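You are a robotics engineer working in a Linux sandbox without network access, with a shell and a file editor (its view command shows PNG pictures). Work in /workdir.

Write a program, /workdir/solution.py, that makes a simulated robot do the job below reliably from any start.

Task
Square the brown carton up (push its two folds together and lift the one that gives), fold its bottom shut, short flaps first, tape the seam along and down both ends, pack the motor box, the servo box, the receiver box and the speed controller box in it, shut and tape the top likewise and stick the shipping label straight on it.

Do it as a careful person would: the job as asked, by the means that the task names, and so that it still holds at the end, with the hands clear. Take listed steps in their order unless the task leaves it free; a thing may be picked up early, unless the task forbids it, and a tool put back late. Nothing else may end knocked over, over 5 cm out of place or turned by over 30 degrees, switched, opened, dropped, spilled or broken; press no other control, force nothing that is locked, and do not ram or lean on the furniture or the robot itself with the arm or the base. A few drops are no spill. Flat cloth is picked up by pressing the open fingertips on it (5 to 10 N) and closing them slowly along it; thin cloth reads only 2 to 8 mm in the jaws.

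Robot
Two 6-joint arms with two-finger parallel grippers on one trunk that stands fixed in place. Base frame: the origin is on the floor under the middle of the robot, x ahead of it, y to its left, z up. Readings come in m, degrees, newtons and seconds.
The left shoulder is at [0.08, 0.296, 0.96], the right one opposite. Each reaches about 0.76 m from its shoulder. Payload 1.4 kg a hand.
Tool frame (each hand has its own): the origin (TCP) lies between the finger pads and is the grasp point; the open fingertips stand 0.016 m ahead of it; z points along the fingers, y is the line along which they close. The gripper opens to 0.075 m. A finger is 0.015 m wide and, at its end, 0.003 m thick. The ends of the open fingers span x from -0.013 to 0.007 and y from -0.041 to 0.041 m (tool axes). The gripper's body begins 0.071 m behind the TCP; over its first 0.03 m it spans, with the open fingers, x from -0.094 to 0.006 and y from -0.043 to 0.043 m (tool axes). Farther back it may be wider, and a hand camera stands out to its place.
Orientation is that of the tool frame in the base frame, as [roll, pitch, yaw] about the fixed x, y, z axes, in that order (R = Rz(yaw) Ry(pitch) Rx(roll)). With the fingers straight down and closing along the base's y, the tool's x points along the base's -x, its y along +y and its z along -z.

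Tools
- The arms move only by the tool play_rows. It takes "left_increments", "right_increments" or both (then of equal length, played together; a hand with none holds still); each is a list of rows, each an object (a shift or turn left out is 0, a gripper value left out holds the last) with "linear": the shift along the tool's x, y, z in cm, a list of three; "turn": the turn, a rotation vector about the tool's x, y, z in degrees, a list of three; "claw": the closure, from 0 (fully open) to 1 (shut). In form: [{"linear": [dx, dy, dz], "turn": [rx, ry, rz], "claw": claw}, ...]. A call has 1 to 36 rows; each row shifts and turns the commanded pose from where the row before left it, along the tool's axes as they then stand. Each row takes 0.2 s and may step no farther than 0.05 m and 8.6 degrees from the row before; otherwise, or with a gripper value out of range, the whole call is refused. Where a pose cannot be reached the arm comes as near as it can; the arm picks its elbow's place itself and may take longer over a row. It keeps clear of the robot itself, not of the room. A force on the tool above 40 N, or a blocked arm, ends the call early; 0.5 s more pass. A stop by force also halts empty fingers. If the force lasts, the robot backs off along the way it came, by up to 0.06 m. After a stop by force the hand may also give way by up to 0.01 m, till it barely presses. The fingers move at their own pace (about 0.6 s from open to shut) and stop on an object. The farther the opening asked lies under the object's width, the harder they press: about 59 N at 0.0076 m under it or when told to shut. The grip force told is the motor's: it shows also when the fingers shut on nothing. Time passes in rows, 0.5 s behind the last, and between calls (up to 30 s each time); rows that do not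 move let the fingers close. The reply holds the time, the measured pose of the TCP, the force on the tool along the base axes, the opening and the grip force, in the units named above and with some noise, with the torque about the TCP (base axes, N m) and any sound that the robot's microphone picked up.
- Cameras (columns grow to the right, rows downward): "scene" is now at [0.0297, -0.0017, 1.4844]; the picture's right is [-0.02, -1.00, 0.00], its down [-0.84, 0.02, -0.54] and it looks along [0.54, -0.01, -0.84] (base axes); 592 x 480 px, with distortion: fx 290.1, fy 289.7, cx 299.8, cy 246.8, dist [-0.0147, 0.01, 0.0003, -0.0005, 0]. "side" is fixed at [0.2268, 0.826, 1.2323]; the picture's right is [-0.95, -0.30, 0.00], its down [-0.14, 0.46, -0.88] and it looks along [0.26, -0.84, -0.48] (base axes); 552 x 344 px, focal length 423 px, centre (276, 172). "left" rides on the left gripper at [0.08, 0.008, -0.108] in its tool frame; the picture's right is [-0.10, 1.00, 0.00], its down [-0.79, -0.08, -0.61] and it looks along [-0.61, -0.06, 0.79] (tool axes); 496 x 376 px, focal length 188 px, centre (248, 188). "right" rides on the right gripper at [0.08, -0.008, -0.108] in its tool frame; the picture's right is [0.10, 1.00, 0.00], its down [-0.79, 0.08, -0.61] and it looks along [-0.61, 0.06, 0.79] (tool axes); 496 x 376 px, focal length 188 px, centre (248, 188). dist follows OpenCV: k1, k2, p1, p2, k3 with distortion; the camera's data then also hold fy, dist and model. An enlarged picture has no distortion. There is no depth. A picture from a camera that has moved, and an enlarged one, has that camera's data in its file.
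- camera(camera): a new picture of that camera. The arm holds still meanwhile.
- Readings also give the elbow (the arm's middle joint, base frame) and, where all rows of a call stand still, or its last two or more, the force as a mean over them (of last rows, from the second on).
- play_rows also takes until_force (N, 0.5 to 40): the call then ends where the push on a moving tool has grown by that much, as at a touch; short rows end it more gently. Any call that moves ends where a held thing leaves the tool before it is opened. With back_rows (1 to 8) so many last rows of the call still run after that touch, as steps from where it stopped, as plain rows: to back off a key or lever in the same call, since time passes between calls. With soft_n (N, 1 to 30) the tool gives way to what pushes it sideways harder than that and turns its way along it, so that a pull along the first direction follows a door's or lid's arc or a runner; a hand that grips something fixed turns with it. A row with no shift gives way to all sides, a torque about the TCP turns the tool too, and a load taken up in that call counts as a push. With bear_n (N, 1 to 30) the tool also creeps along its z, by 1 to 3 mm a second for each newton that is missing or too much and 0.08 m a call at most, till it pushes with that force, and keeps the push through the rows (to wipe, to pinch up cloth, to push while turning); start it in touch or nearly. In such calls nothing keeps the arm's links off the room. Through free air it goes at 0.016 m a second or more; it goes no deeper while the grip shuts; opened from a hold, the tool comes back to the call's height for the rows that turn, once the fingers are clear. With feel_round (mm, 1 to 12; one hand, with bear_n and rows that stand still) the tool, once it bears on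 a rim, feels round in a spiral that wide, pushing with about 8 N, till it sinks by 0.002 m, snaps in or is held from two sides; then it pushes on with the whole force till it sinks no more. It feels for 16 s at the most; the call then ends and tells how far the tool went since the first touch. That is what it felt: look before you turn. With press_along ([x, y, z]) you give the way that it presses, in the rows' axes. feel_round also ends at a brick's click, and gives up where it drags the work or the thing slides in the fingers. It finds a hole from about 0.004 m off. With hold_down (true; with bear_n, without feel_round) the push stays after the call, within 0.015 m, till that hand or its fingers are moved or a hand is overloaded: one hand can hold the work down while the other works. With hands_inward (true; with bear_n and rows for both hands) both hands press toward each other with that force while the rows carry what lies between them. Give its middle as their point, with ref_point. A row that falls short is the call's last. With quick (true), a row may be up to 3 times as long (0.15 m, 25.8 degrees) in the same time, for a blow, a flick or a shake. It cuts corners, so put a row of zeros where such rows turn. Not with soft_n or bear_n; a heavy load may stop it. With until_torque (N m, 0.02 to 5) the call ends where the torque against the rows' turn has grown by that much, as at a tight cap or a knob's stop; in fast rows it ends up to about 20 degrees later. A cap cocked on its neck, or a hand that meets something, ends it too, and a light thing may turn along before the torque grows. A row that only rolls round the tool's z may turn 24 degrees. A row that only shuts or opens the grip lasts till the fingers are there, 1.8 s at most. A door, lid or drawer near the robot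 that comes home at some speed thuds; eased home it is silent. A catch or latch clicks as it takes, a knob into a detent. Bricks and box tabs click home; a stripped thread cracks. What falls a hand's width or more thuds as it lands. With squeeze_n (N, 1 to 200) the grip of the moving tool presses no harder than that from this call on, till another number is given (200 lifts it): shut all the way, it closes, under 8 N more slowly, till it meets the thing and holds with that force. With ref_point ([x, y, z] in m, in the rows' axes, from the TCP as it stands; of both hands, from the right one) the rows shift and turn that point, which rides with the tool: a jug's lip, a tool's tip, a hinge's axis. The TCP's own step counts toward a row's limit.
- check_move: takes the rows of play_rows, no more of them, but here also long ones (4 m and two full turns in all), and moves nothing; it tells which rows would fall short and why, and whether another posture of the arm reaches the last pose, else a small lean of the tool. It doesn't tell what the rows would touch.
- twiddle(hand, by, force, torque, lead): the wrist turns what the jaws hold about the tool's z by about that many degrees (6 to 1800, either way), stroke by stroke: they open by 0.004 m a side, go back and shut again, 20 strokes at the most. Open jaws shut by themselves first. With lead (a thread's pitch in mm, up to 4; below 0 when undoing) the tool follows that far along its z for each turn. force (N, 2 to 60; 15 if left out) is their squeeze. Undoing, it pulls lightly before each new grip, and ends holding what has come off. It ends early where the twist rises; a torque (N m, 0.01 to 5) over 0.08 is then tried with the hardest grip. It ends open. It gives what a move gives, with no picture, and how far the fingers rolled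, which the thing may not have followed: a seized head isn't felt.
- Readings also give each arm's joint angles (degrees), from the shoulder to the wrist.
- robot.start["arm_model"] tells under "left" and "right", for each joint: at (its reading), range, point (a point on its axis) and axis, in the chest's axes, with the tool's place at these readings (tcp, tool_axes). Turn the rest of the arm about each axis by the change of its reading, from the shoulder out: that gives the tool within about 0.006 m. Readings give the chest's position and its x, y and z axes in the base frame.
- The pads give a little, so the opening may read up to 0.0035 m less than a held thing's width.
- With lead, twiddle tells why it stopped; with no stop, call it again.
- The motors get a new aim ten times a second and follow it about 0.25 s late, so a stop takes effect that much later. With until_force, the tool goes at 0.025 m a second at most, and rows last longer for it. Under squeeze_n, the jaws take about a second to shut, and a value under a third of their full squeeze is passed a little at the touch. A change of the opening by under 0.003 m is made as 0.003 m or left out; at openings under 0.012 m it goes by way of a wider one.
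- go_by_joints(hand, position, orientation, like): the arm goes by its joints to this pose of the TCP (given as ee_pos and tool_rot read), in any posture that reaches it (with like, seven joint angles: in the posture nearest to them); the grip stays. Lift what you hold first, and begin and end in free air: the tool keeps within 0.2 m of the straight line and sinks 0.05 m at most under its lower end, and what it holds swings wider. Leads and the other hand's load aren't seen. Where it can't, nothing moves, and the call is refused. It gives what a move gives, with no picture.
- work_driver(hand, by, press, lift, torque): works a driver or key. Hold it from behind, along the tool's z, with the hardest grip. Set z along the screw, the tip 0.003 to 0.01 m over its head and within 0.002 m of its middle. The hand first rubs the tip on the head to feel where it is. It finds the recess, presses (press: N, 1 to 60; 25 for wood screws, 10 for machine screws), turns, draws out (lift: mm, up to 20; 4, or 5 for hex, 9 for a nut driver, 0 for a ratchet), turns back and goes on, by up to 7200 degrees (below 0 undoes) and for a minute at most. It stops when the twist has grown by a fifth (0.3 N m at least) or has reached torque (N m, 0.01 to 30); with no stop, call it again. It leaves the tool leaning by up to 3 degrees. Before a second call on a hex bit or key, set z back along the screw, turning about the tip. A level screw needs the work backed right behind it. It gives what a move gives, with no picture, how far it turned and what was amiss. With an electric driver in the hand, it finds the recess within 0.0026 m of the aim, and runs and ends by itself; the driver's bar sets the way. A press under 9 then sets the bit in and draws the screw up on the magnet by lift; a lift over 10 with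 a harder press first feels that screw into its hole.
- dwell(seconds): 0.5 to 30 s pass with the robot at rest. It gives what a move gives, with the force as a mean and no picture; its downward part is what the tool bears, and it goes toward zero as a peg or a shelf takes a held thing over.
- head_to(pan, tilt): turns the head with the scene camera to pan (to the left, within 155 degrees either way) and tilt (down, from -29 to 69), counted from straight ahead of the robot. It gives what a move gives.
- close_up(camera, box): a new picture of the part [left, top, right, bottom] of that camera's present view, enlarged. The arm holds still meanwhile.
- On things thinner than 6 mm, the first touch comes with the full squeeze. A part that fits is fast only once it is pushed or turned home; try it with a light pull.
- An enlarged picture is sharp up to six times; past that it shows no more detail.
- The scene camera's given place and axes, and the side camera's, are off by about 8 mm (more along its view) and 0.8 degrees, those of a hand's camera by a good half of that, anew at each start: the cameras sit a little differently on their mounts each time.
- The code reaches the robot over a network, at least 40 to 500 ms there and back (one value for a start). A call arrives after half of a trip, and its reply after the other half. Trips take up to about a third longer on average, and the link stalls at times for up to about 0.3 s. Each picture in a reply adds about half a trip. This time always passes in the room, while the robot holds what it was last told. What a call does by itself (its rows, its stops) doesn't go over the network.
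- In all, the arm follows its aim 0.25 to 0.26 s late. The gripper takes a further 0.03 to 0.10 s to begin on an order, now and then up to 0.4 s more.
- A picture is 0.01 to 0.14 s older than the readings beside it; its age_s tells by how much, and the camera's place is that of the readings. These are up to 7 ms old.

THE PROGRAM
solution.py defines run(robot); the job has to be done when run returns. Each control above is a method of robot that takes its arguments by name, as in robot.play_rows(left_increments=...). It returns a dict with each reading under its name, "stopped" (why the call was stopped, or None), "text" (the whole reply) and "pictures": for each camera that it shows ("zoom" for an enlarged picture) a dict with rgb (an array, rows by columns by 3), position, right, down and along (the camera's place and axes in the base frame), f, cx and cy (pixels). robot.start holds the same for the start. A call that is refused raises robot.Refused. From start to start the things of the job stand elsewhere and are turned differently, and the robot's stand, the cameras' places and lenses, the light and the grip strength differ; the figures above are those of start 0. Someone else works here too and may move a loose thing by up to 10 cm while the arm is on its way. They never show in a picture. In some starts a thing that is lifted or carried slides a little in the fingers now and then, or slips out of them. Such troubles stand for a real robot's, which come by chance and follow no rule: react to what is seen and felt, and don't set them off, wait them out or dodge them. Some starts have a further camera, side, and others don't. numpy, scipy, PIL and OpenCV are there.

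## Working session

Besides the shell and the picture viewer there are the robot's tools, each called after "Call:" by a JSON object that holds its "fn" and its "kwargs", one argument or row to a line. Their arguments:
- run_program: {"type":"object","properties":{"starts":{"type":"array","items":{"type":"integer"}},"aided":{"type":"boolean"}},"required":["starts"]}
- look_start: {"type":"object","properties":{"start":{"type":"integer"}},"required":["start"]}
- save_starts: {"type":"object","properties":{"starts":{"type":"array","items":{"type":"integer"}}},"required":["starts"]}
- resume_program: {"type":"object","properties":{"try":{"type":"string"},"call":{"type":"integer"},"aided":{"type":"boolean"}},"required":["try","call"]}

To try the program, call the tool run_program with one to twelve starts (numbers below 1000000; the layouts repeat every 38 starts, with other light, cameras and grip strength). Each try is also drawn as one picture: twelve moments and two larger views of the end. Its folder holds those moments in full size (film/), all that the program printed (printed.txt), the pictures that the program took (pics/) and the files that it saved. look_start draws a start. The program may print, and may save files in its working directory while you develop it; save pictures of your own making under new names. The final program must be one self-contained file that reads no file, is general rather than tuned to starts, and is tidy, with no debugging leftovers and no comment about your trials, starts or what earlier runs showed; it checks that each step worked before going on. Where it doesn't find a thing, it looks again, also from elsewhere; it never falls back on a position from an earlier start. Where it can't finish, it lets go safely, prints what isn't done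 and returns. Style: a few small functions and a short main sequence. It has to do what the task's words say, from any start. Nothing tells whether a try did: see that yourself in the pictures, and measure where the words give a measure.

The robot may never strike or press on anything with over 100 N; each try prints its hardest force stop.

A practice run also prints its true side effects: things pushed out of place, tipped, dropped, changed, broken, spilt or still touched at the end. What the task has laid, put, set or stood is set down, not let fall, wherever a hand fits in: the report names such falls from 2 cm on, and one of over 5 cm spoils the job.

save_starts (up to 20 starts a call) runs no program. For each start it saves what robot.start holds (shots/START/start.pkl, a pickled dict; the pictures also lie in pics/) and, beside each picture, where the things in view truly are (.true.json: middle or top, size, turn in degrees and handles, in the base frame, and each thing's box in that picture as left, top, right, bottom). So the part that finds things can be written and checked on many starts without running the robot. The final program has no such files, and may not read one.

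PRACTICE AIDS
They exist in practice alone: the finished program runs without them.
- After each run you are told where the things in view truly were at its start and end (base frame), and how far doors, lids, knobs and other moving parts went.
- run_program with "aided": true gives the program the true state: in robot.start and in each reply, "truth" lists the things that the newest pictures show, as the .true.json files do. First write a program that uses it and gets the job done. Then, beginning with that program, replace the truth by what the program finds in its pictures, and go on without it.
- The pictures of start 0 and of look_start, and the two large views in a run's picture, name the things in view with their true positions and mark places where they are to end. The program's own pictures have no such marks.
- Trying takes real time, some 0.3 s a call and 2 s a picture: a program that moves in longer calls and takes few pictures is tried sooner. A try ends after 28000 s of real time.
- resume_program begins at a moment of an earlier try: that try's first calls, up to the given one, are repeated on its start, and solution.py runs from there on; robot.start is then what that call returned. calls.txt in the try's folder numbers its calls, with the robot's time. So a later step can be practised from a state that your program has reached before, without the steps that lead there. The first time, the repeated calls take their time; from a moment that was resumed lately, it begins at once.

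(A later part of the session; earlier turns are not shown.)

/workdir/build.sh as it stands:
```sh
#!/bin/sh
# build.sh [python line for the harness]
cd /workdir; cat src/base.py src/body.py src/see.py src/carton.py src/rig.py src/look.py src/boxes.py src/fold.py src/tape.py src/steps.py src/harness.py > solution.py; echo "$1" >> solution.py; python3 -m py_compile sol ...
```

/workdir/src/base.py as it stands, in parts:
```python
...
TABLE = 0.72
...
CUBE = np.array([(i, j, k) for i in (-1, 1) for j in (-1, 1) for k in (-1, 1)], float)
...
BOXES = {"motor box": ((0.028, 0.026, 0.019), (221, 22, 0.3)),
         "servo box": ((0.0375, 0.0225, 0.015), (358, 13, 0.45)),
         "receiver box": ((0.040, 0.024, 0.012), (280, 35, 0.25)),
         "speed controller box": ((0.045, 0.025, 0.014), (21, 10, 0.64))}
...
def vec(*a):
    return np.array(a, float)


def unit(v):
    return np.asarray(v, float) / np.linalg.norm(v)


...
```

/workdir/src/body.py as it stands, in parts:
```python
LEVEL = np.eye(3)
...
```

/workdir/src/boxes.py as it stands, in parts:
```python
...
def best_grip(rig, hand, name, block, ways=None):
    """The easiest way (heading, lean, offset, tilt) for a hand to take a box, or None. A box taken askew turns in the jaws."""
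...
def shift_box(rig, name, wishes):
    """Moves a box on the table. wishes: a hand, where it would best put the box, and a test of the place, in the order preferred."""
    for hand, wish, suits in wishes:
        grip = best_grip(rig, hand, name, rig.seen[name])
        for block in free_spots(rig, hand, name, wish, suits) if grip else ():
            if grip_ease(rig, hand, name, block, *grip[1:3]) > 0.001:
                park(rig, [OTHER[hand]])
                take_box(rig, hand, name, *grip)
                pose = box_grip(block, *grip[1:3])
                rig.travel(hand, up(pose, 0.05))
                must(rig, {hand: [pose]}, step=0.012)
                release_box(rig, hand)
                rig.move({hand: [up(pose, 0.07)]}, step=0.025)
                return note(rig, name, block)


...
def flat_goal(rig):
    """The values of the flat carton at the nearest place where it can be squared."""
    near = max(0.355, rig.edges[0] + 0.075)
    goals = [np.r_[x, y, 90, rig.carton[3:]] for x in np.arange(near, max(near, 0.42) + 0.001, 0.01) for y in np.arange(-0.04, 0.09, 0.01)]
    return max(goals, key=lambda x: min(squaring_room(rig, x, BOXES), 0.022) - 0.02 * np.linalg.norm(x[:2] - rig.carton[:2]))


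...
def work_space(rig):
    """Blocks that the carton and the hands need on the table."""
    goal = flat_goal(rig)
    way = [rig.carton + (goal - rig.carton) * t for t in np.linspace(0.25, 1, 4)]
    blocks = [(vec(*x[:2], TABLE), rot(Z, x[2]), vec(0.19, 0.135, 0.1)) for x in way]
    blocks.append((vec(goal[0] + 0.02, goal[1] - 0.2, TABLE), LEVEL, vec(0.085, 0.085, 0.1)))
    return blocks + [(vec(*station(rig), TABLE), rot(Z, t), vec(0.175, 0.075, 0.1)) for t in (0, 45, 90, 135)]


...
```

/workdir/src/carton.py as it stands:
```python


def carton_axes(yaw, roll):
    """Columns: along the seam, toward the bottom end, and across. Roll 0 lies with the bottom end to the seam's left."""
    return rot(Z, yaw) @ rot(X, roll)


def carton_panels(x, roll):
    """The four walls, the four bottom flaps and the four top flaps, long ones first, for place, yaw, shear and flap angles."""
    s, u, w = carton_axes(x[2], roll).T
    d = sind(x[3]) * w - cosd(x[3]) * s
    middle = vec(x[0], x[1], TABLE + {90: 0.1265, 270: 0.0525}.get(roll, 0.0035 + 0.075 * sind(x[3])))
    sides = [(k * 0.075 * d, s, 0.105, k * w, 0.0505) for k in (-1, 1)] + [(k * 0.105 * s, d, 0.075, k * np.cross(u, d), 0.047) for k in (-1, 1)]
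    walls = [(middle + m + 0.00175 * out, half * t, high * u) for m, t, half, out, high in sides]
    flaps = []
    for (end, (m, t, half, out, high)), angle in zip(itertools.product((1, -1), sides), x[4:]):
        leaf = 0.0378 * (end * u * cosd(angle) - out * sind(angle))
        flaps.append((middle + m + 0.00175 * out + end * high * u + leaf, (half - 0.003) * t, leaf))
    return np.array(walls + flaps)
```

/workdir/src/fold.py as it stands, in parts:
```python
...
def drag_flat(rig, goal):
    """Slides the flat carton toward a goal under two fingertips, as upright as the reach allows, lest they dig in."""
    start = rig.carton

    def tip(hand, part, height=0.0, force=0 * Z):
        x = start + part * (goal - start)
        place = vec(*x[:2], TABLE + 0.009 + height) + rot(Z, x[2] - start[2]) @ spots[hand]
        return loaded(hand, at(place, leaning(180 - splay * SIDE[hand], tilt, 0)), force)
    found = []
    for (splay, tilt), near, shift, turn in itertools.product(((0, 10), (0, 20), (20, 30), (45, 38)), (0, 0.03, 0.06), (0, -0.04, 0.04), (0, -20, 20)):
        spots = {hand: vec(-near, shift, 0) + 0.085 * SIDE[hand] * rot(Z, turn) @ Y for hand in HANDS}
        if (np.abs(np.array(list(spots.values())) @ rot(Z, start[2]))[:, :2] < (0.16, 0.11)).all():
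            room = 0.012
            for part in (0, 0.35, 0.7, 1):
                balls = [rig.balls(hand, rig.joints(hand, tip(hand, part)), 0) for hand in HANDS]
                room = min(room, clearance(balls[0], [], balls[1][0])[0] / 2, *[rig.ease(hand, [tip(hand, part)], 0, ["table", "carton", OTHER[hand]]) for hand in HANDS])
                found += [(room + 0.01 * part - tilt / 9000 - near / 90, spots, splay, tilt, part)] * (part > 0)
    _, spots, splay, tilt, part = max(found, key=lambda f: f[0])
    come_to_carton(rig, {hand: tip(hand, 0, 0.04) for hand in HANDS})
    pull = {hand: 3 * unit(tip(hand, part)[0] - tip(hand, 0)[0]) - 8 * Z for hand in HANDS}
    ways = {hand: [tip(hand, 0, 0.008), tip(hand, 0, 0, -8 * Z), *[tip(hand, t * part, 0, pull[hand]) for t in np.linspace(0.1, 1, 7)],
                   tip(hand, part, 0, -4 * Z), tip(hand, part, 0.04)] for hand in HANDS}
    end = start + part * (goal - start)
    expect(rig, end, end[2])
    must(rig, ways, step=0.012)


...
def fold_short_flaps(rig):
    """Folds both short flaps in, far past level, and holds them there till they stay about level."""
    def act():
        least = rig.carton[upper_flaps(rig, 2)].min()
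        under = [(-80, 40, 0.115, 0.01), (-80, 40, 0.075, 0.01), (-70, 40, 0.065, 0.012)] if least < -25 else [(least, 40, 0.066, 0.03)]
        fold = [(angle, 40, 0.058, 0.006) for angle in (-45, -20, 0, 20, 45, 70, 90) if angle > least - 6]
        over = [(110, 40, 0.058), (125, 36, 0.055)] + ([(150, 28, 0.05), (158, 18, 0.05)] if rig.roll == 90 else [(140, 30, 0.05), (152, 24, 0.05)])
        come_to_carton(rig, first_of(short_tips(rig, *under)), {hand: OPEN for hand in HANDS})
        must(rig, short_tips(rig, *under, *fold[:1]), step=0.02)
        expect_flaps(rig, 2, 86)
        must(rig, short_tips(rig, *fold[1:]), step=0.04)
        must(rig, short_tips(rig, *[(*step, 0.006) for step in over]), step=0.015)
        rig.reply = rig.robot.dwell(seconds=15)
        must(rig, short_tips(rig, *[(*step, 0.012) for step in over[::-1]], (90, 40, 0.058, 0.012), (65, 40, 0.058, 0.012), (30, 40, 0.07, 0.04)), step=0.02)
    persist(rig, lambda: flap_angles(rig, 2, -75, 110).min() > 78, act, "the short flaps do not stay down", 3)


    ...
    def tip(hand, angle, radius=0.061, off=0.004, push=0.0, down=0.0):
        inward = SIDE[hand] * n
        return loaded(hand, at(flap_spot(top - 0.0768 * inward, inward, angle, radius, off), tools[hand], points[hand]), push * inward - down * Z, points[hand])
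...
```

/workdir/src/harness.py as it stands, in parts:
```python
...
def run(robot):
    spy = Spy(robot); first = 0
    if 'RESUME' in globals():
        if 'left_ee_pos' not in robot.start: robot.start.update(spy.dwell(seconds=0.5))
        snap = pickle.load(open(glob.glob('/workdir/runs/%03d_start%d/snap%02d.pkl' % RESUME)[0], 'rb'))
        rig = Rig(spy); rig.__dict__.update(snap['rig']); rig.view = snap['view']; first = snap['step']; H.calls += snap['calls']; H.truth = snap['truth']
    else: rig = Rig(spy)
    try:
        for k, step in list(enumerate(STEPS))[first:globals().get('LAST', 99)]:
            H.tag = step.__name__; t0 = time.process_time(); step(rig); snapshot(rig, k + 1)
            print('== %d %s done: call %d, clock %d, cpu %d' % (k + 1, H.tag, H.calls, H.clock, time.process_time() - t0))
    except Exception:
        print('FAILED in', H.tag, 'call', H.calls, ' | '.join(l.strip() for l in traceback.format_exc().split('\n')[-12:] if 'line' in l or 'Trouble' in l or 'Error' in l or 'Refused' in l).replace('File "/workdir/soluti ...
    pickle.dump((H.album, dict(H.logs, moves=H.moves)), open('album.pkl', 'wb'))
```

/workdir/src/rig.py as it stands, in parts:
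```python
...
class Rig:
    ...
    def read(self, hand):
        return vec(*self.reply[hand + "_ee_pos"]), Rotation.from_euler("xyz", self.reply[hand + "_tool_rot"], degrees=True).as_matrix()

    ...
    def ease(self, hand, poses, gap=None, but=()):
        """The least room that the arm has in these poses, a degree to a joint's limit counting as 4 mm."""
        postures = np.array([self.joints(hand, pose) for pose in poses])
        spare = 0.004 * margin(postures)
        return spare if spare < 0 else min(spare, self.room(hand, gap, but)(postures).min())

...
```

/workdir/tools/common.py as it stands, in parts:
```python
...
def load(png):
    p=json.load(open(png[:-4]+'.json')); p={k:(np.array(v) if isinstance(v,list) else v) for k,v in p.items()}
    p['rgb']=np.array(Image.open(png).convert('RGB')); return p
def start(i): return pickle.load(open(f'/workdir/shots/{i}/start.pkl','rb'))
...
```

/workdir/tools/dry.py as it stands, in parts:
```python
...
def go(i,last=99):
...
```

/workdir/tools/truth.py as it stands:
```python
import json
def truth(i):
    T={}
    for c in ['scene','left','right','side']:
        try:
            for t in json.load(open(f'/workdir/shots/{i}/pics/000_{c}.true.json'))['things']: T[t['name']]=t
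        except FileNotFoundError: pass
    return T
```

```bash
cd /workdir && ls exp | tail -50; grep -l -i "label" exp/* src/dev*.py | tail; python3 - <<'E'
import json
T=json.load(open('/workdir/shots/0/pics/000_scene.true.json'))
for t in (T if isinstance(T,list) else T['things']): print({k:v for k,v in t.items()})
E
```

```text
e1.py
e10.py
e11.py
e12.py
e13.py
e14.py
e15.py
e16.py
e17.py
e18.py
e19.py
e2.py
e20.py
e21.py
e22.py
e23.py
e24.py
e25.py
e26.py
e27.py
e28.py
e29.py
e3.py
e30.py
e31.py
e32.py
e33.py
e34.py
e35.py
e36.py
e37.py
e38.py
e39.py
e4.py
e40.py
e41.py
e5.py
e6.py
e7.py
e8.py
e9.py
f1.py
lib1.py
lib2.py
lib3.py
lib4.py
exp/e31.py
exp/e32.py
exp/e33.py
{'name': 'brown carton', 'centre': [0.41, 0.22, 0.722], 'size': [0.21, 0.101, 0.004], 'yaw': -4.0, 'tilt': 0, 'foot_top_z': [0.72, 0.723], 'box': [192, 316, 231, 320]}
{'name': 'motor box', 'centre': [0.406, 0.032, 0.739], 'size': [0.056, 0.052, 0.038], 'yaw': -177.0, 'tilt': 0, 'foot_top_z': [0.72, 0.758], 'box': [276, 268, 296, 293]}
{'name': 'brown carton inside', 'top': [0.407, 0.175, 0.798], 'size': [0.198, 0.138], 'yaw': -4.0}
{'name': 'servo box', 'centre': [0.434, -0.137, 0.735], 'size': [0.075, 0.045, 0.03], 'yaw': -73.0, 'tilt': 0, 'foot_top_z': [0.72, 0.75], 'box': [330, 259, 361, 284]}
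{'name': 'receiver box', 'centre': [0.612, -0.155, 0.732], 'size': [0.08, 0.048, 0.024], 'yaw': -17.0, 'tilt': 0, 'foot_top_z': [0.72, 0.744], 'box': [335, 210, 355, 236]}
{'name': 'speed controller box', 'centre': [0.387, -0.302, 0.734], 'size': [0.09, 0.05, 0.028], 'yaw': 140.0, 'tilt': 0, 'foot_top_z': [0.72, 0.748], 'box': [389, 268, 423, 305]}
{'name': 'shipping label', 'centre': [0.557, 0.403, 0.795], 'size': [0.076, 0.114, 0.0], 'yaw': -95.0, 'tilt': 0, 'foot_top_z': [0.794, 0.796], 'box': [150, 234, 168, 244]}
{'name': 'brown carton left wall', 'centre': [0.38, 0.222, 0.728], 'moves': 'turns', 'axis': [-0.08, -1.0, 0.0], 'pivot': [0.455, 0.216, 0.729], 'now': 2.0, 'shut_open': [90.0, 0.0], 'box': [193, 267, 238, 320]}
{'name': 'brown carton left top flap', 'centre': [0.387, 0.307, 0.728], 'handles': [[0.389, 0.337, 0.728]], 'moves': 'turns', 'axis': [-1.0, 0.08, -0.03], 'pivot': [0.384, 0.269, 0.728], 'now': 0.0, 'shut_open': [90.0, 0.0], 'box': [166, 267, 206, 316]}
{'name': 'brown carton left bottom flap', 'centre': [0.374, 0.137, 0.728], 'handles': [[0.395, 0.106, 0.729]], 'moves': 'turns', 'axis': [1.0, -0.08, 0.03], 'pivot': [0.377, 0.176, 0.728], 'now': 0.0, 'shut_open': [90.0, 0.0], 'box': [228, 269, 264, 321]}
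{'name': 'hexacopter third motor', 'centre': [0.462, -0.669, 1.048], 'moves': 'turns', 'axis': [-0.84, 0.47, 0.28], 'pivot': [0.468, -0.673, 1.045], 'now': -0.0, 'shut_open': [0.0, 360.0]}
{'name': 'brown carton front top flap', 'centre': [0.417, 0.308, 0.722], 'handles': [[0.419, 0.338, 0.722]], 'moves': 'turns', 'axis': [1.0, -0.08, 0.0], 'pivot': [0.414, 0.27, 0.722], 'now': 0.0, 'shut_open': [90.0, 0.0], 'box': [165, 265, 204, 317]}
{'name': 'brown carton front bottom flap', 'centre': [0.404, 0.131, 0.722], 'handles': [[0.367, 0.104, 0.722]], 'moves': 'turns', 'axis': [-1.0, 0.08, 0.0], 'pivot': [0.406, 0.169, 0.722], 'now': 0.0, 'shut_open': [90.0, 0.0], 'box': [231, 257, 268, 321]}
{'name': 'brown carton back wall', 'centre': [0.56, 0.208, 0.731], 'moves': 'turns', 'axis': [-0.08, -1.0, 0.0], 'pivot': [0.664, 0.2, 0.729], 'now': 178.0, 'shut_open': [90.0, 0.0], 'box': [204, 211, 251, 269]}
{'name': 'brown carton back top flap', 'centre': [0.567, 0.297, 0.731], 'handles': [[0.569, 0.327, 0.731]], 'moves': 'turns', 'axis': [-1.0, 0.08, 0.0], 'pivot': [0.564, 0.259, 0.731], 'now': 0.0, 'shut_open': [90.0, 0.0], 'box': [180, 211, 219, 266]}
{'name': 'brown carton back bottom flap', 'centre': [0.553, 0.12, 0.731], 'handles': [[0.585, 0.088, 0.731]], 'moves': 'turns', 'axis': [1.0, -0.08, 0.0], 'pivot': [0.556, 0.158, 0.731], 'now': 0.0, 'shut_open': [90.0, 0.0], 'box': [240, 214, 274, 269]}
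```

```bash
cd /workdir && cat src/see.py; cat /tmp/lab.py
```

```text
def project(pic, points):
    d = np.atleast_2d(points) - pic["position"]
    return np.stack([d @ pic["right"], d @ pic["down"]], axis=-1) * pic["f"] / np.maximum(d @ pic["along"], 1e-3)[..., None] + (pic["cx"], pic["cy"])


def cast(pic, pixels, height, normal=Z):
    """Where the rays through pixels meet a plane."""
    uv = (np.atleast_2d(pixels) - (pic["cx"], pic["cy"])) / pic["f"]
    rays = pic["along"] + uv[:, :1] * pic["right"] + uv[:, 1:] * pic["down"]
    return pic["position"] + rays * ((height - pic["position"] @ normal) / (rays @ normal))[:, None]


def pixel_size(pic, place):
    return (place - pic["position"]) @ pic["along"] / pic["f"]


def frame_round(pic, place, half):
    """The part of a picture (left, top, right, bottom) that shows this much to each side of a place."""
    size, middle = vec(*pic["rgb"].shape[1::-1]), project(pic, place)[0]
    reach = half / pixel_size(pic, place) * vec(1, 0.85)
    return np.r_[np.clip(middle - reach, 0, size - 16), np.clip(middle + reach, 16, size)].astype(int)


def cropped(pic, place, half):
    left, top, right, bottom = frame_round(pic, place, half)
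    return dict(pic, cx=pic["cx"] - left, cy=pic["cy"] - top, **{key: pic[key][top:bottom, left:right] for key in ("rgb", "shown")})


def colours(rgb):
    """Hue in degrees, saturation and brightness."""
    return np.moveaxis(cv2.cvtColor(cv2.GaussianBlur(rgb.astype(np.float32) / 255, (0, 0), 0.7), cv2.COLOR_RGB2HSV), -1, 0)


def cleaned(mask, close, cut):
    mask = cv2.morphologyEx(mask.astype(np.uint8), cv2.MORPH_CLOSE, cv2.getStructuringElement(cv2.MORPH_ELLIPSE, (int(close) | 1,) * 2))
    return cv2.morphologyEx(mask, cv2.MORPH_OPEN, cv2.getStructuringElement(cv2.MORPH_ELLIPSE, (int(cut) | 1,) * 2))


def outlines(mask, least):
    """Convex outlines of a mask's patches of at least so many pixels, the largest first."""
    found = sorted(cv2.findContours(mask, cv2.RETR_EXTERNAL, cv2.CHAIN_APPROX_SIMPLE)[0], key=cv2.contourArea, reverse=True)
    return [cv2.convexHull(c)[:, 0] + 0.5 for c in found[:5] if cv2.contourArea(c) > least]


def whole(pic, outline):
    """Whether a patch stays clear of the picture's borders."""
    return outline.min() > 2 and (outline.max(axis=0) < vec(*pic["shown"].shape[::-1]) - 2).all()


def coloured(pic, hue, spread, least):
    h, s, v = colours(pic["rgb"])
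    return cleaned(cleaned((np.abs(wrap(h - hue)) < spread) & (s > least) & (v > 0.1), 1, 3), 5, 3)


def covered(pic, corners):
    """The mask of what the hull of these corners covers."""
    return cv2.fillConvexPoly(np.zeros_like(pic["shown"]), cv2.convexHull(np.int32(16 * (corners - 0.5))), 1, cv2.LINE_8, 4) * pic["shown"]


def overlap(pic, panels, outline):
    """How well a convex thing's panels and a patch's outline cover each other, from 0 to 1."""
    corners = np.concatenate([panels[:, 0] + i * panels[:, 1] + j * panels[:, 2] for i in (-1, 1) for j in (-1, 1)])
    thing, patch = covered(pic, project(pic, corners)), covered(pic, outline)
    return (thing & patch).sum() / max((thing | patch).sum(), 1)


class Edges:
    """A picture's edges by direction, to which things made of flat panels (middle and two half sides) are fitted."""

    def __init__(self, pic, place):
        self.pic, mm = pic, 0.001 / pixel_size(pic, place)

        def blurred(image, width):
            return cv2.GaussianBlur(image, (0, 0), max(width * mm, 0.6))
        logs = np.log(blurred(pic["rgb"].astype(np.float32), 0.9) + 15) @ np.float32([(0, 0, 1.5), (1, -2, -1.5), (0, 2, 0)])
        down, right = np.gradient((logs - blurred(logs, 4)) * np.float32(mm), axis=(0, 1))
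        a, b = (down * down - right * right).sum(axis=2), (2 * down * right).sum(axis=2)
        scale = cv2.dilate(np.hypot(a, b), np.ones((int(5 * mm) | 1,) * 2)) + E0 ** 2
        lines = [np.float32(np.maximum(a * cosd(2 * t) - b * sind(2 * t), 0) / scale) for t in range(0, 180, 15)]
        shown = cv2.erode(pic["shown"], np.ones((3, 3)))
        self.maps = [np.array([(np.hypot(1, width) * (blurred(m, width) - blurred(m, 9)) - G0) * shown for m in lines], np.float32) for width in (3.2, 1.7, 0.8)]

    def samples(self, panels, step=0.01):
        """Points on the panels' visible edges, and the piece of edge that each stands for."""
        middles, u, v = np.moveaxis(panels, 1, 0)
        starts, sides = np.concatenate([middles - u - v, middles - u + v] + [middles - u - v, middles + u - v]), 2 * np.concatenate([u, u, v, v])
        counts = np.ceil(np.linalg.norm(sides, axis=1) / step - 1e-6).astype(int)
        pieces = np.repeat(sides / counts[:, None], counts, axis=0)
        points = np.repeat(starts, counts, axis=0) + pieces * np.concatenate([np.arange(n) + 0.5 for n in counts])[:, None]
        normals, rays = np.cross(u, v), self.pic["position"] - points
        rays /= np.linalg.norm(rays, axis=1)[:, None]
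        depth = ((middles * normals).sum(axis=1) - points @ normals.T) / (rays @ normals.T + 1e-12)
        inside = [np.abs(points @ w.T + depth * (rays @ w.T) - (middles * w).sum(axis=1)) < (w * w).sum(axis=1) for w in (u, v)]
        seen = ~((depth > 0.0015) & inside[0] & inside[1]).any(axis=1)
        return points[seen], pieces[seen]

    def strokes(self, points, pieces, level):
        """The direction class and the length in the picture of each piece, shared among pieces that cover each other."""
        uv, size = project(self.pic, points), pixel_size(self.pic, points.mean(axis=0))
        run = (project(self.pic, points + pieces) - uv) @ (1, 1j) + 1e-6
        pairs = cKDTree(uv).query_pairs(np.abs(run).max(), output_type="ndarray")
        i, j = np.vstack([pairs, pairs[:, ::-1]]).T
        apart = (uv[i] - uv[j]) @ (1, 1j) * np.abs(run[j]) / run[j]
        cover = np.exp(-(apart.imag * size / (0.005, 0.0035, 0.003)[level]) ** 2) * np.maximum(1 - np.abs(apart.real / run[j]), 0) * np.cos(np.angle(run[i] / run[j])) ** 16
        return np.rint(np.angle(run, deg=True) / 15).astype(int) % 12, np.abs(run) * size / (1 + np.bincount(i, cover, len(run)))

    def support(self, points, pieces, level, shifts):
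        """The length of edge that the picture bears out, less what it does not, for each shift."""
        way, lengths = self.strokes(points, pieces, level)
        u, v = np.moveaxis(project(self.pic, points + shifts[:, None]).astype(int), -1, 0)
        maps = self.maps[level]
        inside = (u >= 0) & (u < maps.shape[2]) & (v >= 0) & (v < maps.shape[1])
        return (maps[way, v * inside, u * inside] * inside) @ lengths

    def slide(self, shape, x, reach, step, yaws, level):
        """Poses near x (place, yaw, further values) with their support, the best first."""
        line = np.arange(-int(reach / step), int(reach / step) + 1) * step
        shifts = np.stack(np.meshgrid(line, line, 0), axis=-1).reshape(-1, 3)
        found = []
        for yaw in yaws:
            turned = np.r_[x[:2], x[2] + yaw, x[3:]]
            scores = self.support(*self.samples(shape(turned), (0.02, 0.01, 0.006)[level]), level, shifts)
            found.append((scores.max(), np.r_[x[:2] + shifts[scores.argmax(), :2], turned[2:]]))
        return sorted(found, key=lambda f: -f[0])

    def fit(self, shape, starts, reach, turn, free=()):
        """The values that fit shape(x) best, their support and its share of the edges. free: index and trial values."""
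        grain = np.degrees(0.014 / np.linalg.norm(np.ptp(self.samples(shape(starts[0]))[0], axis=0)))
        found = []
        for _, x in [best for x in starts for best in self.slide(shape, x, reach, 0.005, np.arange(-turn, turn + grain, grain), 0)[:3 - (len(starts) > 1)]]:
            for level, step in ((1, 0.0025), (1, 0.0015), (2, 0.0007)):
                for index, values in free:
                    trials = [np.r_[x[:index], value, x[index + 1:]] for value in values if step > 0.002 or abs(value - x[index]) < 13]
                    x = max((self.slide(shape, trial, 3.1 * step, step, [0], level)[0] for trial in trials), key=lambda f: f[0])[1]
                score, x = self.slide(shape, x, 3.1 * step, step, np.linspace(-1, 1, 7) * grain * step / 0.0025, level)[0]
            found.append((score, x))
        score, x = max(found, key=lambda f: f[0])
        return x, score, score / self.strokes(*self.samples(shape(x)), 2)[1].sum()


def faces(middle, axes, half):
    """A block's six panels."""
    sides = (axes * half).T
    return np.array([(middle + k * sides[i], sides[i - 1], sides[i - 2]) for i in range(3) for k in (-1, 1)])


def spot_table(pic):
    """The table's front, right and left edges, and the block that the leaning instruction card takes up."""
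    xs, ys = np.arange(0.14, 0.95, 0.004), np.arange(-0.7, 0.85, 0.004)
    uv = project(pic, np.stack(np.meshgrid(xs, ys, TABLE, indexing="ij"), axis=-1)[:, :, 0]).astype(np.float32) - 0.5
    h, s, v = colours(cv2.remap(pic["rgb"], uv, None, cv2.INTER_LINEAR))
    wood = (np.abs(h - 38) < 18) & (s > 0.22)
    light = np.median(v[wood & (v > 0.3)])
    wood = cleaned(wood & (v > 0.55 * light), 3, 9)
    front = np.median(xs[wood[:, np.abs(ys - 0.1) < 0.4].argmax(axis=0)])
    rows = wood[(xs > front + 0.02) & (xs < front + 0.25)]
    right, left = np.percentile(ys[rows.argmax(axis=1)], 40), np.percentile(ys[::-1][rows[:, ::-1].argmax(axis=1)], 60)
    paper = cleaned((s < 0.2) & (v > 0.75 * light) & (xs > front + 0.3)[:, None] & (ys > right), 3, 5)
    for outline in outlines(paper, 1500)[:1]:
        hull = np.column_stack([xs[0] + 0.004 * outline[:, 1], ys[0] + 0.004 * outline[:, 0], 0 * outline[:, 0]])
        hull = hull[np.argsort(hull[:, 1])]
        yaw = min(np.arange(-25, 26.0), key=lambda t: -(hull - hull.mean(axis=0)).dot(rot(Z, t)[:, 0]).min())
        axes = rot(Z, yaw)
        local = hull @ axes
        foot = local[local[:, 0] < local[:, 0].min() + 0.03]
        middle = axes @ vec(foot[:, 0].min() + 0.075, (foot[:, 1].min() + foot[:, 1].max()) / 2, TABLE + 0.12)
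        return (front, right, left), (middle, axes @ rot(Y, 31), vec(0.012, np.ptp(foot[:, 1]) / 2 + 0.01, 0.15))


def spot_box(pic, name, floor=TABLE):
    """A box as a block, its x axis along the longer level side, whichever face it lies on."""
    half, colour = BOXES[name]
    mask, found = coloured(pic, *colour), [(0.06, None)]
    for outline in outlines(mask, 60):
        middle = cast(pic, (outline.min(axis=0) + outline.max(axis=0)) / 2, floor + half[2])[0]
        if not whole(pic, outline) or not 0.0012 < cv2.contourArea(np.float32(outline)) * pixel_size(pic, middle) ** 2 < 0.011:
            continue
        edges = Edges(cropped(pic, middle, 0.09), middle)
        for order, doubt in (((0, 1, 2), 1), ((0, 2, 1), 0.8), ((1, 2, 0), 0.8)):
            sizes = vec(*half)[list(order)]

            def block(x):
                return vec(x[0], x[1], floor + sizes[2]), rot(Z, x[2]), sizes
            x, _, share = edges.fit(lambda x: faces(*block(x)), [vec(*middle[:2], 0)], 0.016, 90)
            found.append((doubt * share * overlap(pic, faces(*block(x)), outline), block(x)))
    return max(found, key=lambda f: f[0])[1]


def spot_label(pic, height=FEEDER_TOP):
    """The label's middle and its axes, x along its length and away from the robot."""
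    _, s, v = colours(pic["rgb"])
    paper = (s < 0.2) & (v > 0.6 * np.percentile(v * (s < 0.2), 99.7))
    mm = 0.001 / np.clip(pixel_size(pic, cast(pic, vec(*v.shape[::-1]) / 2, height)[0]), 0.0002, 0.003)

    def sheet(x):
        return np.array([(vec(x[0], x[1], height), *(rot(Z, x[2]) * LABEL).T[:2])])
    for outline in outlines(cleaned(paper, 7 * mm, 14 * mm), 3000 * mm * mm):
        rim = cast(pic, outline, height)
        if whole(pic, outline) and 0.006 < cv2.contourArea(np.float32(rim[:, :2])) < 0.011:
            middle = (rim.min(axis=0) + rim.max(axis=0)) / 2
            x = Edges(cropped(pic, middle, 0.11), middle).fit(sheet, [vec(*middle[:2], 0)], 0.016, 90)[0]
            place, axes = sheet(x)[0, 0], rot(Z, wrap(x[2], 180))
            beside = covered(pic, project(pic, place + CUBE * (0.035, 0.05, 0) @ axes.T)) > covered(pic, project(pic, place + CUBE * (0.06, 0.043, 0) @ axes.T))
            if overlap(pic, sheet(x), outline) > 0.75 and paper[beside].sum() < 0.15 * beside.sum():
                return place, axes


def spot_gun(pic):
    """The roller's place and the axes of the tape gun as it lies on its side, from its red hub and handle."""
    red = coloured(pic, 0, 13, 0.4)
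    for outline in outlines(red, 100):
        rim = np.float32(cast(pic, outline, TABLE + 0.058)[:, :2] * 1000)
        hub, radius = cv2.minEnclosingCircle(rim)
        hub = vec(hub[0] / 1000, hub[1] / 1000, TABLE + 0.029)
        spokes = cast(pic, np.argwhere(red)[:, ::-1] + 0.5, hub[2]) - hub
        handle = spokes[np.abs(np.linalg.norm(spokes, axis=1) - 0.15) < 0.022]
        if abs(radius - 35) < 4 and cv2.contourArea(rim) > 2.7 * radius ** 2 and len(handle) * pixel_size(pic, hub) ** 2 > 0.0005:
            axes = rot(Z, heading(-np.median(handle, axis=0)) - 10.8)
            return hub - axes @ HUB_PLACE, axes


def spot_fingertips(pic, pose, gap, reach):
    """The pixels of the two fingertips, dark against the table, within this many millimetres of where the pose has them."""
    rgb = cv2.GaussianBlur(pic["rgb"], (0, 0), 0.8).astype(np.float32)
    dark = np.clip((200 - 3 * rgb.max(axis=2) + 2 * rgb.min(axis=2)) / 80, 0, 1)
    mm = 0.001 / pixel_size(pic, pose[0])
    r, n, slack = int(20 * mm), int(reach * mm), int(2.5 * mm)
    tips, scores = [], []
    for side in (-1, 1):
        uv = project(pic, pose[0] + ((FINGER + gap / 2 * Y) * (1, side, 1)) @ pose[1].T)
        tip = uv[:4].mean(axis=0)
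        shape = cv2.fillConvexPoly(np.zeros((2 * r + 1,) * 2, np.uint8), cv2.convexHull(np.int32(16 * (uv - tip + r))), 255, cv2.LINE_AA, 4)
        near = np.exp(-(np.hypot(*np.mgrid[-r:r + 1, -r:r + 1]) / 0.7 / np.linalg.norm(uv[4:].mean(axis=0) - tip)) ** 4)
        rim = np.float32((shape - cv2.GaussianBlur(np.float32(shape), (0, 0), 1.5 * mm)) * near)
        rim /= np.where(rim > 0, rim[rim > 0].sum(), -rim[rim < 0].sum())
        scores.append(cv2.matchTemplate(cv2.getRectSubPix(dark, (2 * (r + n) + 1,) * 2, tuple(tip - 0.5)), rim, cv2.TM_CCORR))
        tips.append(tip)
    grid = np.stack(np.meshgrid(*[np.arange(-n, n + 1)] * 2), axis=-1)
    both = grid.reshape(-1, 2)[sum(cv2.dilate(score, np.ones((2 * slack + 1,) * 2)) for score in scores).argmax()]
    scores = [score * (np.abs(grid - both).max(axis=-1) <= slack) for score in scores]
    if min(score.max() for score in scores) > 0.45:
        return np.array([tip + np.average(grid, (0, 1), np.maximum(score - 0.93 * score.max(), 0)) for tip, score in zip(tips, scores)])
import sys; sys.argv=['x']; __name__='m'
exec(open('/workdir/tools/dry.py').read())
def lgrip(label,az,pit,side,fl):
    p,A=label
    return p+A@vec(-0.054,side,0),A@frame(rot(Z,az)@vec(cosd(pit),0,-sind(pit)),y=fl*Z)
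import collections
C=collections.defaultdict(dict); D=collections.defaultdict(dict)
opts=list(itertools.product(range(-90,41,10),(5,10,15,20),(0.02,),(1,-1)))
for i in range(38):
    rig=world(i)
    for n in BOXES: del rig.things[n]
    note_carton(rig,np.r_[station(rig),39,90,[90]*8],270)
    for o in opts:
        P=lgrip(rig.seen['label'],*o); back=(P[0]-0.035*rig.seen['label'][1][:,0],P[1])
        C[o][i]=min(rig.ease('left',[P,back,up(P,0.04)],0.03,['right','feeder']),rig.ease('left',[P,back],0.03,['right'])+0.008)
    if i in (5,15,32):
      for yaw in (39,60,90):
        note_carton(rig,np.r_[station(rig),yaw,90,[90]*8],270); top,s,n=stance(rig,0.825)
        for o in opts:
          for turn in (0,-180):
            P=lgrip((top-0.03*s*(1 if turn==0 else -1)-0.025*n+0.012*Z,rot(Z,yaw+turn)),*o); back=(P[0]-0.04*P[1][:,2],P[1])
            D[o][(i,yaw,turn)]=rig.ease('left',[P,back,up(P,0.04)],0.012,['right'])
for o in opts:
    v=np.array(list(C[o].values()))*1000; d=[(k[1],k[2]) for k in D[o] if k[0]==5 and all(D[o][(i,)+k[1:]]>0.003 for i in (5,15,32))]
    if (v>3).sum()>12: print(o,(v>3).sum(),np.where(v<=3)[0] if (v>3).sum()>28 else '',d)
```

```bash
cd /workdir && python3 - <<'E'
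import re
def sub(f,a,b):
    s=open(f).read(); assert s.count(a)==1,(f,a,s.count(a)); open(f,'w').write(s.replace(a,b))
sub('src/boxes.py',"np.arange(-0.04, 0.09, 0.01)","np.arange(-0.08, 0.09, 0.01)")
sub('src/boxes.py',"blocks.append((vec(goal[0] + 0.02, goal[1] - 0.2, TABLE), LEVEL, vec(0.085, 0.085, 0.1)))","blocks.append((vec(goal[0] + 0.025, goal[1] - 0.215, TABLE), LEVEL, vec(0.095, 0.1, 0.1)))")
sub('src/fold.py',"3 * unit(tip(hand, part)[0] - tip(hand, 0)[0]) - 8 * Z","3 * unit(tip(hand, part)[0] - tip(hand, 0)[0] + 1e-6) - 8 * Z")
sub('src/fold.py',".min() > 78",".min() > 72")
sub('src/harness.py',"if 'RESUME' in globals():","if 'RESUME' in globals() and robot.start.get('clock', 9) > 5:")
E
LAST=4 V=1 python3 tools/dry.py 2>&1 | cut -c1-260; grep -n -i -B3 -A40 "def label\|label" exp/e33.py | head -120
```

```text
0 calls 43 cpu 4 mot[41  3]>[ 34 -36] ser[ 43 -14]>[ 41 -40]
1 calls 50 cpu 4 mot[ 39 -19]>[ 38 -34] ser[ 60 -18]>[ 39 -42] spe[ 50 -31]>[ 47 -36]
3 calls 22 cpu 1 ser[ 34 -16]>[ 37 -32]
2 calls 49 cpu 4 mot[ 44 -27]>[ 36 -43] ser[ 30 -26]>[ 45 -45] spe[ 54 -28]>[ 28 -48]
4 calls 49 cpu 3 mot[ 40 -26]>[ 36 -34] rec[ 54 -25]>[ 30 -40] spe[ 35 -14]>[ 42 -40]
5 calls 61 cpu 4 mot[ 51 -21]>[ 34 -36] ser[ 25 -16]>[ 27 -30] rec[ 38 -16]>[ 39 -44] spe[ 45 -34]>[ 45 -36]
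6 calls 49 cpu 5 mot[ 36 -33]>[ 28 -38] rec[ 49 -33]>[ 46 -41] spe[ 29 -18]>[ 53 -33]
7 calls 38 cpu 3 rec[ 32 -22]>[ 34 -36] spe[ 43 -32]>[ 42 -35] lay_strai:jointl -5(come_to_carton/travel)
8 calls 38 cpu 3 ser[34 -9]>[ 32 -37] rec[ 35 -22]>[ 43 -40]
10 calls 38 cpu 3 mot[ 38 -29]>[ 48 -35] spe[ 46 -21]>[ 36 -47]
9 calls 50 cpu 4 mot[ 36 -33]>[ 36 -34] ser[ 36 -22]>[ 37 -41] rec[ 51 -20]>[ 30 -28]
11 calls 61 cpu 4 mot[ 38 -25]>[ 37 -36] ser[ 36 -13]>[ 31 -30] rec[ 52 -25]>[ 29 -40] spe[ 62 -12]>[ 44 -40]
13 calls 50 cpu 3 ser[ 32 -32]>[ 36 -34] rec[ 47 -33]>[ 34 -41] spe[ 46 -22]>[ 27 -31]
14 calls 61 cpu 4 mot[ 45 -31]>[ 38 -38] ser[ 35 -30]>[ 32 -31] rec[ 51 -15]>[ 45 -35] spe[ 40 -15]>[ 54 -35]
15 calls 33 cpu 1 rec[ 43 -22]>[ 36 -34] spe[ 54 -13]>[ 33 -41]
16 calls 62 cpu 4 mot[ 38 -25]>[ 37 -34] ser[ 37 -13]>[ 35 -27] rec[ 48 -24]>[ 46 -34] spe[60  8]>[ 52 -28] lay_strai:jointr 1(come_to_carton/travel)
17 calls 38 cpu 3 ser[ 40 -35]>[ 30 -36] rec[ 50 -35]>[ 30 -49]
12 calls 111 cpu 22 mot[ 34 -17]>[ 37 -34] ser[ 51 -24]>[ 46 -34] rec[ 43 -21]>[ 52 -26] spe[50 -9]>[ 43 -19] spe[ 43 -19]>[ 43 -19] spe[ 43 -19]>[ 43 -19] spe[ 43 -19]>[ 43 -19] spe[ 43 -19]>[ 43 -19] spe[ 43 -19]>[ 43 -19] FAIL clear_table Trouble('there is 
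19 calls 17 cpu 2
18 calls 49 cpu 4 ser[ 40 -33]>[ 37 -42] rec[ 56 -20]>[ 28 -45] spe[ 29 -24]>[ 47 -44]
20 calls 38 cpu 3 ser[ 32 -19]>[ 43 -38] spe[ 45 -20]>[ 31 -41]
22 calls 28 cpu 2 spe[ 40 -18]>[ 34 -43]
23 calls 62 cpu 3 mot[ 30 -15]>[ 36 -34] ser[ 39 -11]>[ 43 -38] rec[ 55 -12]>[ 46 -29] spe[ 34 -25]>[ 30 -28]
once more, since the right hand cannot reach [0.44 0.07 0.78]
once more, since the right hand cannot reach [0.44 0.07 0.78]
once more, since the right hand cannot reach [0.44 0.07 0.78]
once more, since the right hand cannot reach [0.44 0.07 0.78]
once more, since the right hand cannot reach [0.44 0.07 0.78]
once more, since the right hand cannot reach [0.44 0.07 0.78]
21 calls 44 cpu 10 mot[ 45 -16]>[ 36 -33] ser[34 -7]>[ 42 -39] rec[ 49 -29]>[ 30 -39] spe[56 -8]>[ 30 -26] FAIL lay_straight Trouble('the flat carton does not come to lie straight') ['go', 'lay_straight', 'persist']
25 calls 61 cpu 4 mot[ 31 -20]>[ 36 -34] ser[ 39 -10]>[ 42 -40] rec[ 47 -19]>[ 30 -40] spe[62  2]>[ 30 -26]
26 calls 38 cpu 3 ser[ 39 -21]>[ 41 -39] spe[ 57 -20]>[ 45 -30]
once more, since the right hand cannot reach [0.47 0.04 0.78]
once more, since the right hand cannot reach [0.47 0.04 0.78]
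once more, since the right hand cannot reach [0.47 0.04 0.78]
once more, since the right hand cannot reach [0.47 0.04 0.78]
once more, since the right hand cannot reach [0.47 0.04 0.78]
once more, since the right hand cannot reach [0.47 0.04 0.78]
24 calls 47 cpu 10 mot[61 -6]>[ 36 -35] ser[38 -9]>[ 45 -35] rec[ 41 -27]>[ 39 -27] spe[ 49 -10]>[ 51 -39] FAIL lay_straight Trouble('the flat carton does not come to lie straight') ['go', 'lay_straight', 'persist']
27 calls 38 cpu 3 mot[ 42 -20]>[ 36 -34] rec[ 44 -10]>[ 42 -28]
28 calls 39 cpu 3 ser[ 34 -27]>[ 41 -31] spe[ 31 -12]>[ 37 -43]
30 calls 50 cpu 3 mot[ 53 -25]>[ 36 -35] ser[ 39 -25]>[ 35 -27] spe[ 49 -16]>[ 42 -41]
31 calls 49 cpu 3 mot[63  0]>[ 36 -33] ser[46 -4]>[ 38 -41] spe[ 53 -15]>[ 44 -29]
once more, since the right hand cannot reach [0.47 0.03 0.78]
once more, since the right hand cannot reach [0.47 0.03 0.78]
once more, since the right hand cannot reach [0.47 0.03 0.78]
once more, since the right hand cannot reach [0.47 0.03 0.78]
once more, since the right hand cannot reach [0.47 0.03 0.78]
once more, since the right hand cannot reach [0.47 0.03 0.78]
29 calls 46 cpu 11 mot[ 48 -21]>[ 36 -34] ser[ 42 -10]>[ 43 -31] spe[66 16]>[ 45 -20] spe[ 45 -20]>[ 49 -38] FAIL lay_straight Trouble('the flat carton does not come to lie straight') ['go', 'lay_straight', 'persist']
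32 calls 17 cpu 2
33 calls 39 cpu 3 mot[ 39 -21]>[ 40 -36] ser[ 56 -12]>[ 49 -33]
34 calls 63 cpu 4 mot[ 45 -29]>[ 37 -34] ser[33 -9]>[ 46 -34] rec[43 -8]>[ 55 -31] spe[57 -7]>[ 55 -19]
36 calls 28 cpu 2 spe[ 44 -21]>[ 33 -31]
37 calls 49 cpu 4 ser[ 28 -17]>[ 36 -41] rec[ 38 -29]>[ 26 -36] spe[ 49 -20]>[ 47 -42]
once more, since the right hand cannot reach [0.47 0.03 0.78]
once more, since the right hand cannot reach [0.47 0.03 0.78]
once more, since the right hand cannot reach [0.47 0.03 0.78]
once more, since the right hand cannot reach [0.47 0.03 0.78]
once more, since the right hand cannot reach [0.47 0.03 0.78]
once more, since the right hand cannot reach [0.47 0.03 0.78]
35 calls 34 cpu 10 mot[ 34 -22]>[ 36 -34] rec[ 54 -20]>[ 42 -28] spe[ 52 -11]>[ 45 -39] FAIL lay_straight Trouble('the flat carton does not come to lie straight') ['go', 'lay_straight', 'persist']
1-def lab(b,cam,P,half=0.12):
2:    b.zoom(cam,P,half); print('   label',[(t['centre'],t['yaw'],t['tilt']) for t in b.last['truth'] if t['name']=='shipping label'])
3-def run(robot):
4-    b=resumed(robot,59)
5-    top=vec(0.403,0.051,0.899); s=rot(Z,36)@X; n=np.cross(s,Z)
6-    b.things['carton']=[(top-0.09*Z,rot(Z,36),vec(0.109,0.079,0.09))]
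7-    R=b.aim('left')[1]
8-    L=top-0.035*s-0.02*n
9-    lean=rot(Z,-105)@s; Rr=frame(-Z*cosd(50)-sind(50)*lean,x=lean)
10-    Pr=lambda d,z,f=0: loaded('right',at(L+d*s+z*Z,Rr),-f*Z)
11-    b.travel('right',Pr(0.035,0.04),opening=0.0); b.go('press',right=[Pr(0.035,0.005),Pr(0.035,0.002,6)],step=0.01); lab(b,'side',top,0.15)
12-    b.go('up',right=[Pr(0.035,0.03)],step=0.01); lab(b,'side',top,0.15)
13-    b.grip('left',0.012); lab(b,'side',top,0.15)
14-    b.by('left',-0.02*s,'out',step=0.005); lab(b,'side',top,0.15)
15-    b.by('left',-0.02*s,'out',step=0.005); lab(b,'side',top,0.15)
16-    b.by('left',0.05*Z-0.12*n,'out',step=0.02)
17-    b.go('wipe',right=[Pr(0.035,0.002,6),Pr(-0.045,0.002,6)],step=0.01); lab(b,'scene',top,0.15)
18-    b.go('up',right=[Pr(-0.045,0.04),(Pr(-0.045,0.06)[0]+0.12*n,Rr)],step=0.02); b.by('left',-0.1*n); lab(b,'side',top,0.15); lab(b,'scene',top,0.15); lab(b,'scene',vec(0.70,0.0,0.8),0.16)
```

```bash
cd /workdir && python3 - <<'E'
def sub(f,a,b):
    s=open(f).read(); assert s.count(a)==1,(f,a,s.count(a)); open(f,'w').write(s.replace(a,b))
sub('src/fold.py',"*[rig.ease(hand, [tip(hand, part)], 0,","*[rig.ease(hand, [tip(hand, part), tip(hand, part, 0.04)], 0,")
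E
cat > /tmp/plan.py <<'E'
import sys; A=sys.argv[1:]; __name__='m'
exec(open('/workdir/tools/dry.py').read())
def plan(rig,extra=()):
    S=700; im=np.full((int(0.85*S),int(1.45*S),3),255,np.uint8)
    def px(p): return (int((0.8-p[1])*S),int((0.95-p[0])*S))
    def blk(b,c,t=1):
        m,R,h=b; P=m+(CUBE*h)@R.T; cv2.polylines(im,[cv2.convexHull(np.int32([px(p) for p in P]))],True,c,t)
    f,r,l=rig.edges; cv2.polylines(im,[np.int32([px(p) for p in ((0.9,r),(f,r),(f,l),(0.9,l))])],False,(0,0,0),2)
    for n,parts in rig.things.items():
        if n!='table':
            for b in parts: blk(b,(200,0,0) if n in BOXES else (0,100,0),2 if n in BOXES else 1)
            cv2.putText(im,n[:3],px(parts[0][0]),0,0.4,(0,0,0))
    for b in extra: blk(b,(0,0,255))
    for y in (-0.3,0.3): cv2.circle(im,px((0.06,y)),int(0.5*S),(180,180,180))
    return im
if A:
    ims=[]
    for a in A:
        rig=go(int(a),2); ims.append(plan(rig,work_space(rig)))
    cv2.imwrite('/workdir/v/b.png',np.vstack(ims))
E
LAST=4 python3 tools/dry.py 21 24 29 35 7 16 2>&1 | cut -c1-200; python3 /tmp/plan.py 12 | cut -c1-100
```

```text
21 calls 60 cpu 4 4
24 calls 63 cpu 5 4
35 calls 50 cpu 4 3
29 calls 62 cpu 5 4
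7 calls 39 cpu 3 2
16 calls 61 cpu 4 4
12 calls 111 cpu 23 9 FAIL clear_table Trouble('there is no room for the carton') ['go', 'clear_tabl
```

View /workdir/v/b.png

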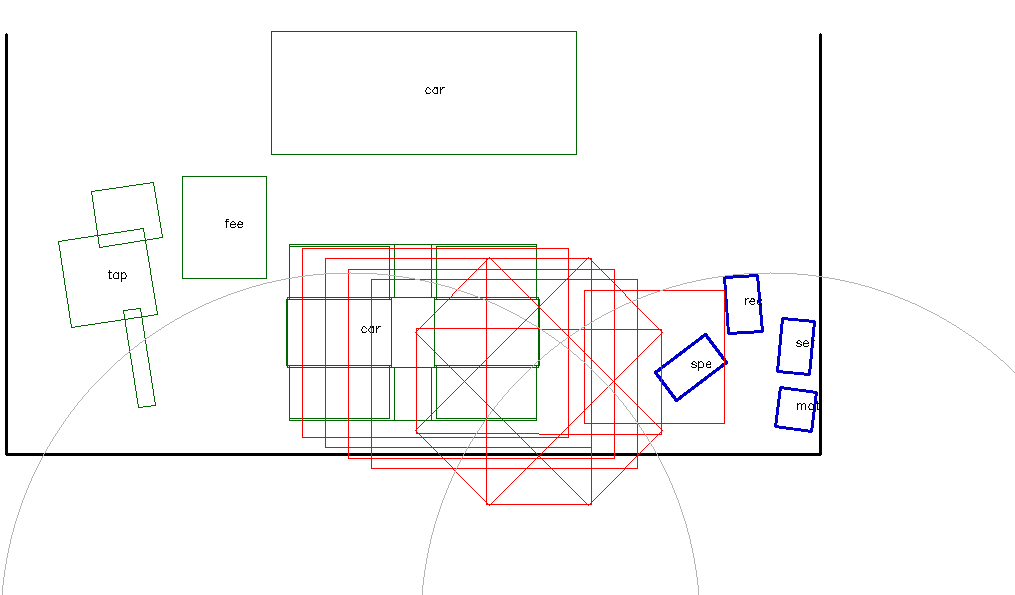

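```bash
cd /workdir && python3 - <<'E'
def sub(f,a,b):
    s=open(f).read(); assert s.count(a)==1,(f,a,s.count(a)); open(f,'w').write(s.replace(a,b))
sub('src/boxes.py','''    for hand, wish, suits in wishes:
        grip = best_grip(rig, hand, name, rig.seen[name])
''','''    for (hand, wish, suits), ways in itertools.product(wishes, (None, [(40, 0.0, 0)])):
        grip = best_grip(rig, hand, name, rig.seen[name], ways)
''')
E
LAST=4 V=1 python3 tools/dry.py 12 34 2>&1 | cut -c1-250; ./build.sh "RESUME=(78,0,6)"
```

```text
34 calls 63 cpu 5 mot[ 45 -29]>[ 37 -34] ser[33 -9]>[ 46 -34] rec[43 -8]>[ 55 -31] spe[57 -7]>[ 55 -19]
12 calls 61 cpu 8 mot[ 34 -17]>[ 37 -34] ser[ 51 -24]>[ 46 -34] rec[ 43 -21]>[ 52 -26] spe[50 -9]>[ 58 -34]
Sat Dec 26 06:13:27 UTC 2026
```

Call:
{"fn": "resume_program", "kwargs": {
  "try": "runs/078_start0",
  "call": 221,
  "aided": true
}}

```text
start 0: the program ran to its end; ended at 535 s after 22 calls; force stops 0; side effects: none; picture: runs/081_start0/film.png
truly, at the start (base frame, m): brown carton middle [0.41, 0.22, 0.722], turned -4.0 degrees; motor box middle [0.406, 0.032, 0.739], turned -177.0 degrees; brown carton inside top [0.407, 0.175, 0.798], turned -4.0 degrees; servo box middle [0.434, -0.137, 0.735], turned -73.0 degrees; receiver box middle [0.612, -0.155, 0.732], turned -17.0 degrees; speed controller box middle [0.387, -0.302, 0.734], turned 140.0 degrees; shipping label middle [0.557, 0.403, 0.795], turned -95.0 degrees; brown carton left wall middle [0.38, 0.222, 0.728], turned to 2.0 degrees (shut 90.0, open 0.0); brown carton left top flap middle [0.387, 0.307, 0.728], turned to 0.0 degrees (shut 90.0, open 0.0); brown carton left bottom flap middle [0.374, 0.137, 0.728], turned to 0.0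 degrees (shut 90.0, open 0.0); hexacopter third motor middle [0.462, -0.669, 1.048], turned to -0.0 degrees (shut 0.0, open 360.0); brown carton front top flap middle [0.417, 0.308, 0.722], turned to 0.0 degrees (shut 90.0, open 0.0); brown carton front bottom flap middle [0.404, 0.131, 0.722], turned to 0.0 degrees (shut 90.0, open 0.0); brown carton back wall middle [0.56, 0.208, 0.731], turned to 178.0 degrees (shut 90.0, open 0.0); brown carton back top flap middle [0.567, 0.297, 0.731], turned to 0.0 degrees (shut 90.0, open 0.0); brown carton back bottom flap middle [0.553, 0.12, 0.731], turned to 0.0 degrees (shut 90.0, open 0.0)
truly, at the end (base frame, m): brown carton middle [0.329, 0.021, 0.846], turned -80.0 degrees; motor box middle [0.338, -0.364, 0.739], turned 166.0 degrees; brown carton inside top [0.405, 0.034, 0.891], turned -80.0 degrees; servo box middle [0.424, -0.392, 0.735], turned 15.0 degrees; receiver box middle [0.612, -0.162, 0.732], turned -9.0 degrees; speed controller box middle [0.387, -0.302, 0.734], turned 140.0 degrees; shipping label middle [0.557, 0.403, 0.795], turned -95.0 degrees; hexacopter third motor middle [0.462, -0.669, 1.048], turned to -0.0 degrees (shut 0.0, open 360.0)
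truly, parts that move: brown carton left wall turns from 90 (shut) to 0 (open) degrees: 2 at the start, 2 to 135 on the way, 87.4 at the end; brown carton left top flap turns from 90 (shut) to 0 (open) degrees: 0 at the start, 0 to 0.4 on the way, 0.2 at the end; brown carton left bottom flap turns from 90 (shut) to 0 (open) degrees: 0 at the start, 0 to 144 on the way, 87.3 at the end; hexacopter third motor turns from 0 (shut) to 360 (open) degrees: -0 at the start, -0 to -0 on the way, -0 at the end; brown carton front top flap turns from 90 (shut) to 0 (open) degrees: 0 at the start, 0 to 0.8 on the way, 0.4 at the end; brown carton front bottom flap turns from 90 (shut) to 0 (open) degrees: 0 at the start, -1.4 to 0.1 on the way, -1.4 at the end; brown carton back wall turns from 90 (shut) to 0 (open) degrees: 178 at the start, 45 to 178 on the way, 92.6 at the end; brown carton back top flap turns from 90 (shut) to 0 (open) degrees: 0 at the start, 0 to 0.9 on the way, 0.9 at the end
once more, since the tape gun has been moved
   #228 note tape gun [0.5733 0.5938 0.749 ] [ -9. -13.   0.] -3
   #229 note tape gun [0.573  0.5935 0.749 ] [ -9. -13.   0.] -3
once more, since the tape gun has been moved
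   #233 note tape gun [0.5731 0.5936 0.749 ] [ -9. -13.   0.] -3
   #234 note tape gun [0.5734 0.5938 0.749 ] [ -9. -13.   0.] -3
once more, since the tape gun has been moved
   #238 note tape gun [0.5726 0.5932 0.749 ] [ -9. -14.   0.] -3
   #239 note tape gun [0.5732 0.5937 0.749 ] [ -9. -13.   0.] -3
once more, since the tape gun has been moved
   #243 note tape gun [0.5728 0.5934 0.749 ] [ -9. -14.   0.] -3
FAILED in ready_gun call 243 File "solution.py", line 1402, in ready_gun | File "solution.py", line 1392, in move_gun | File "solution.py", line 879, in persist | raise Trouble(what) | <run_path>.Trouble: the tape gun does not come to its place
```

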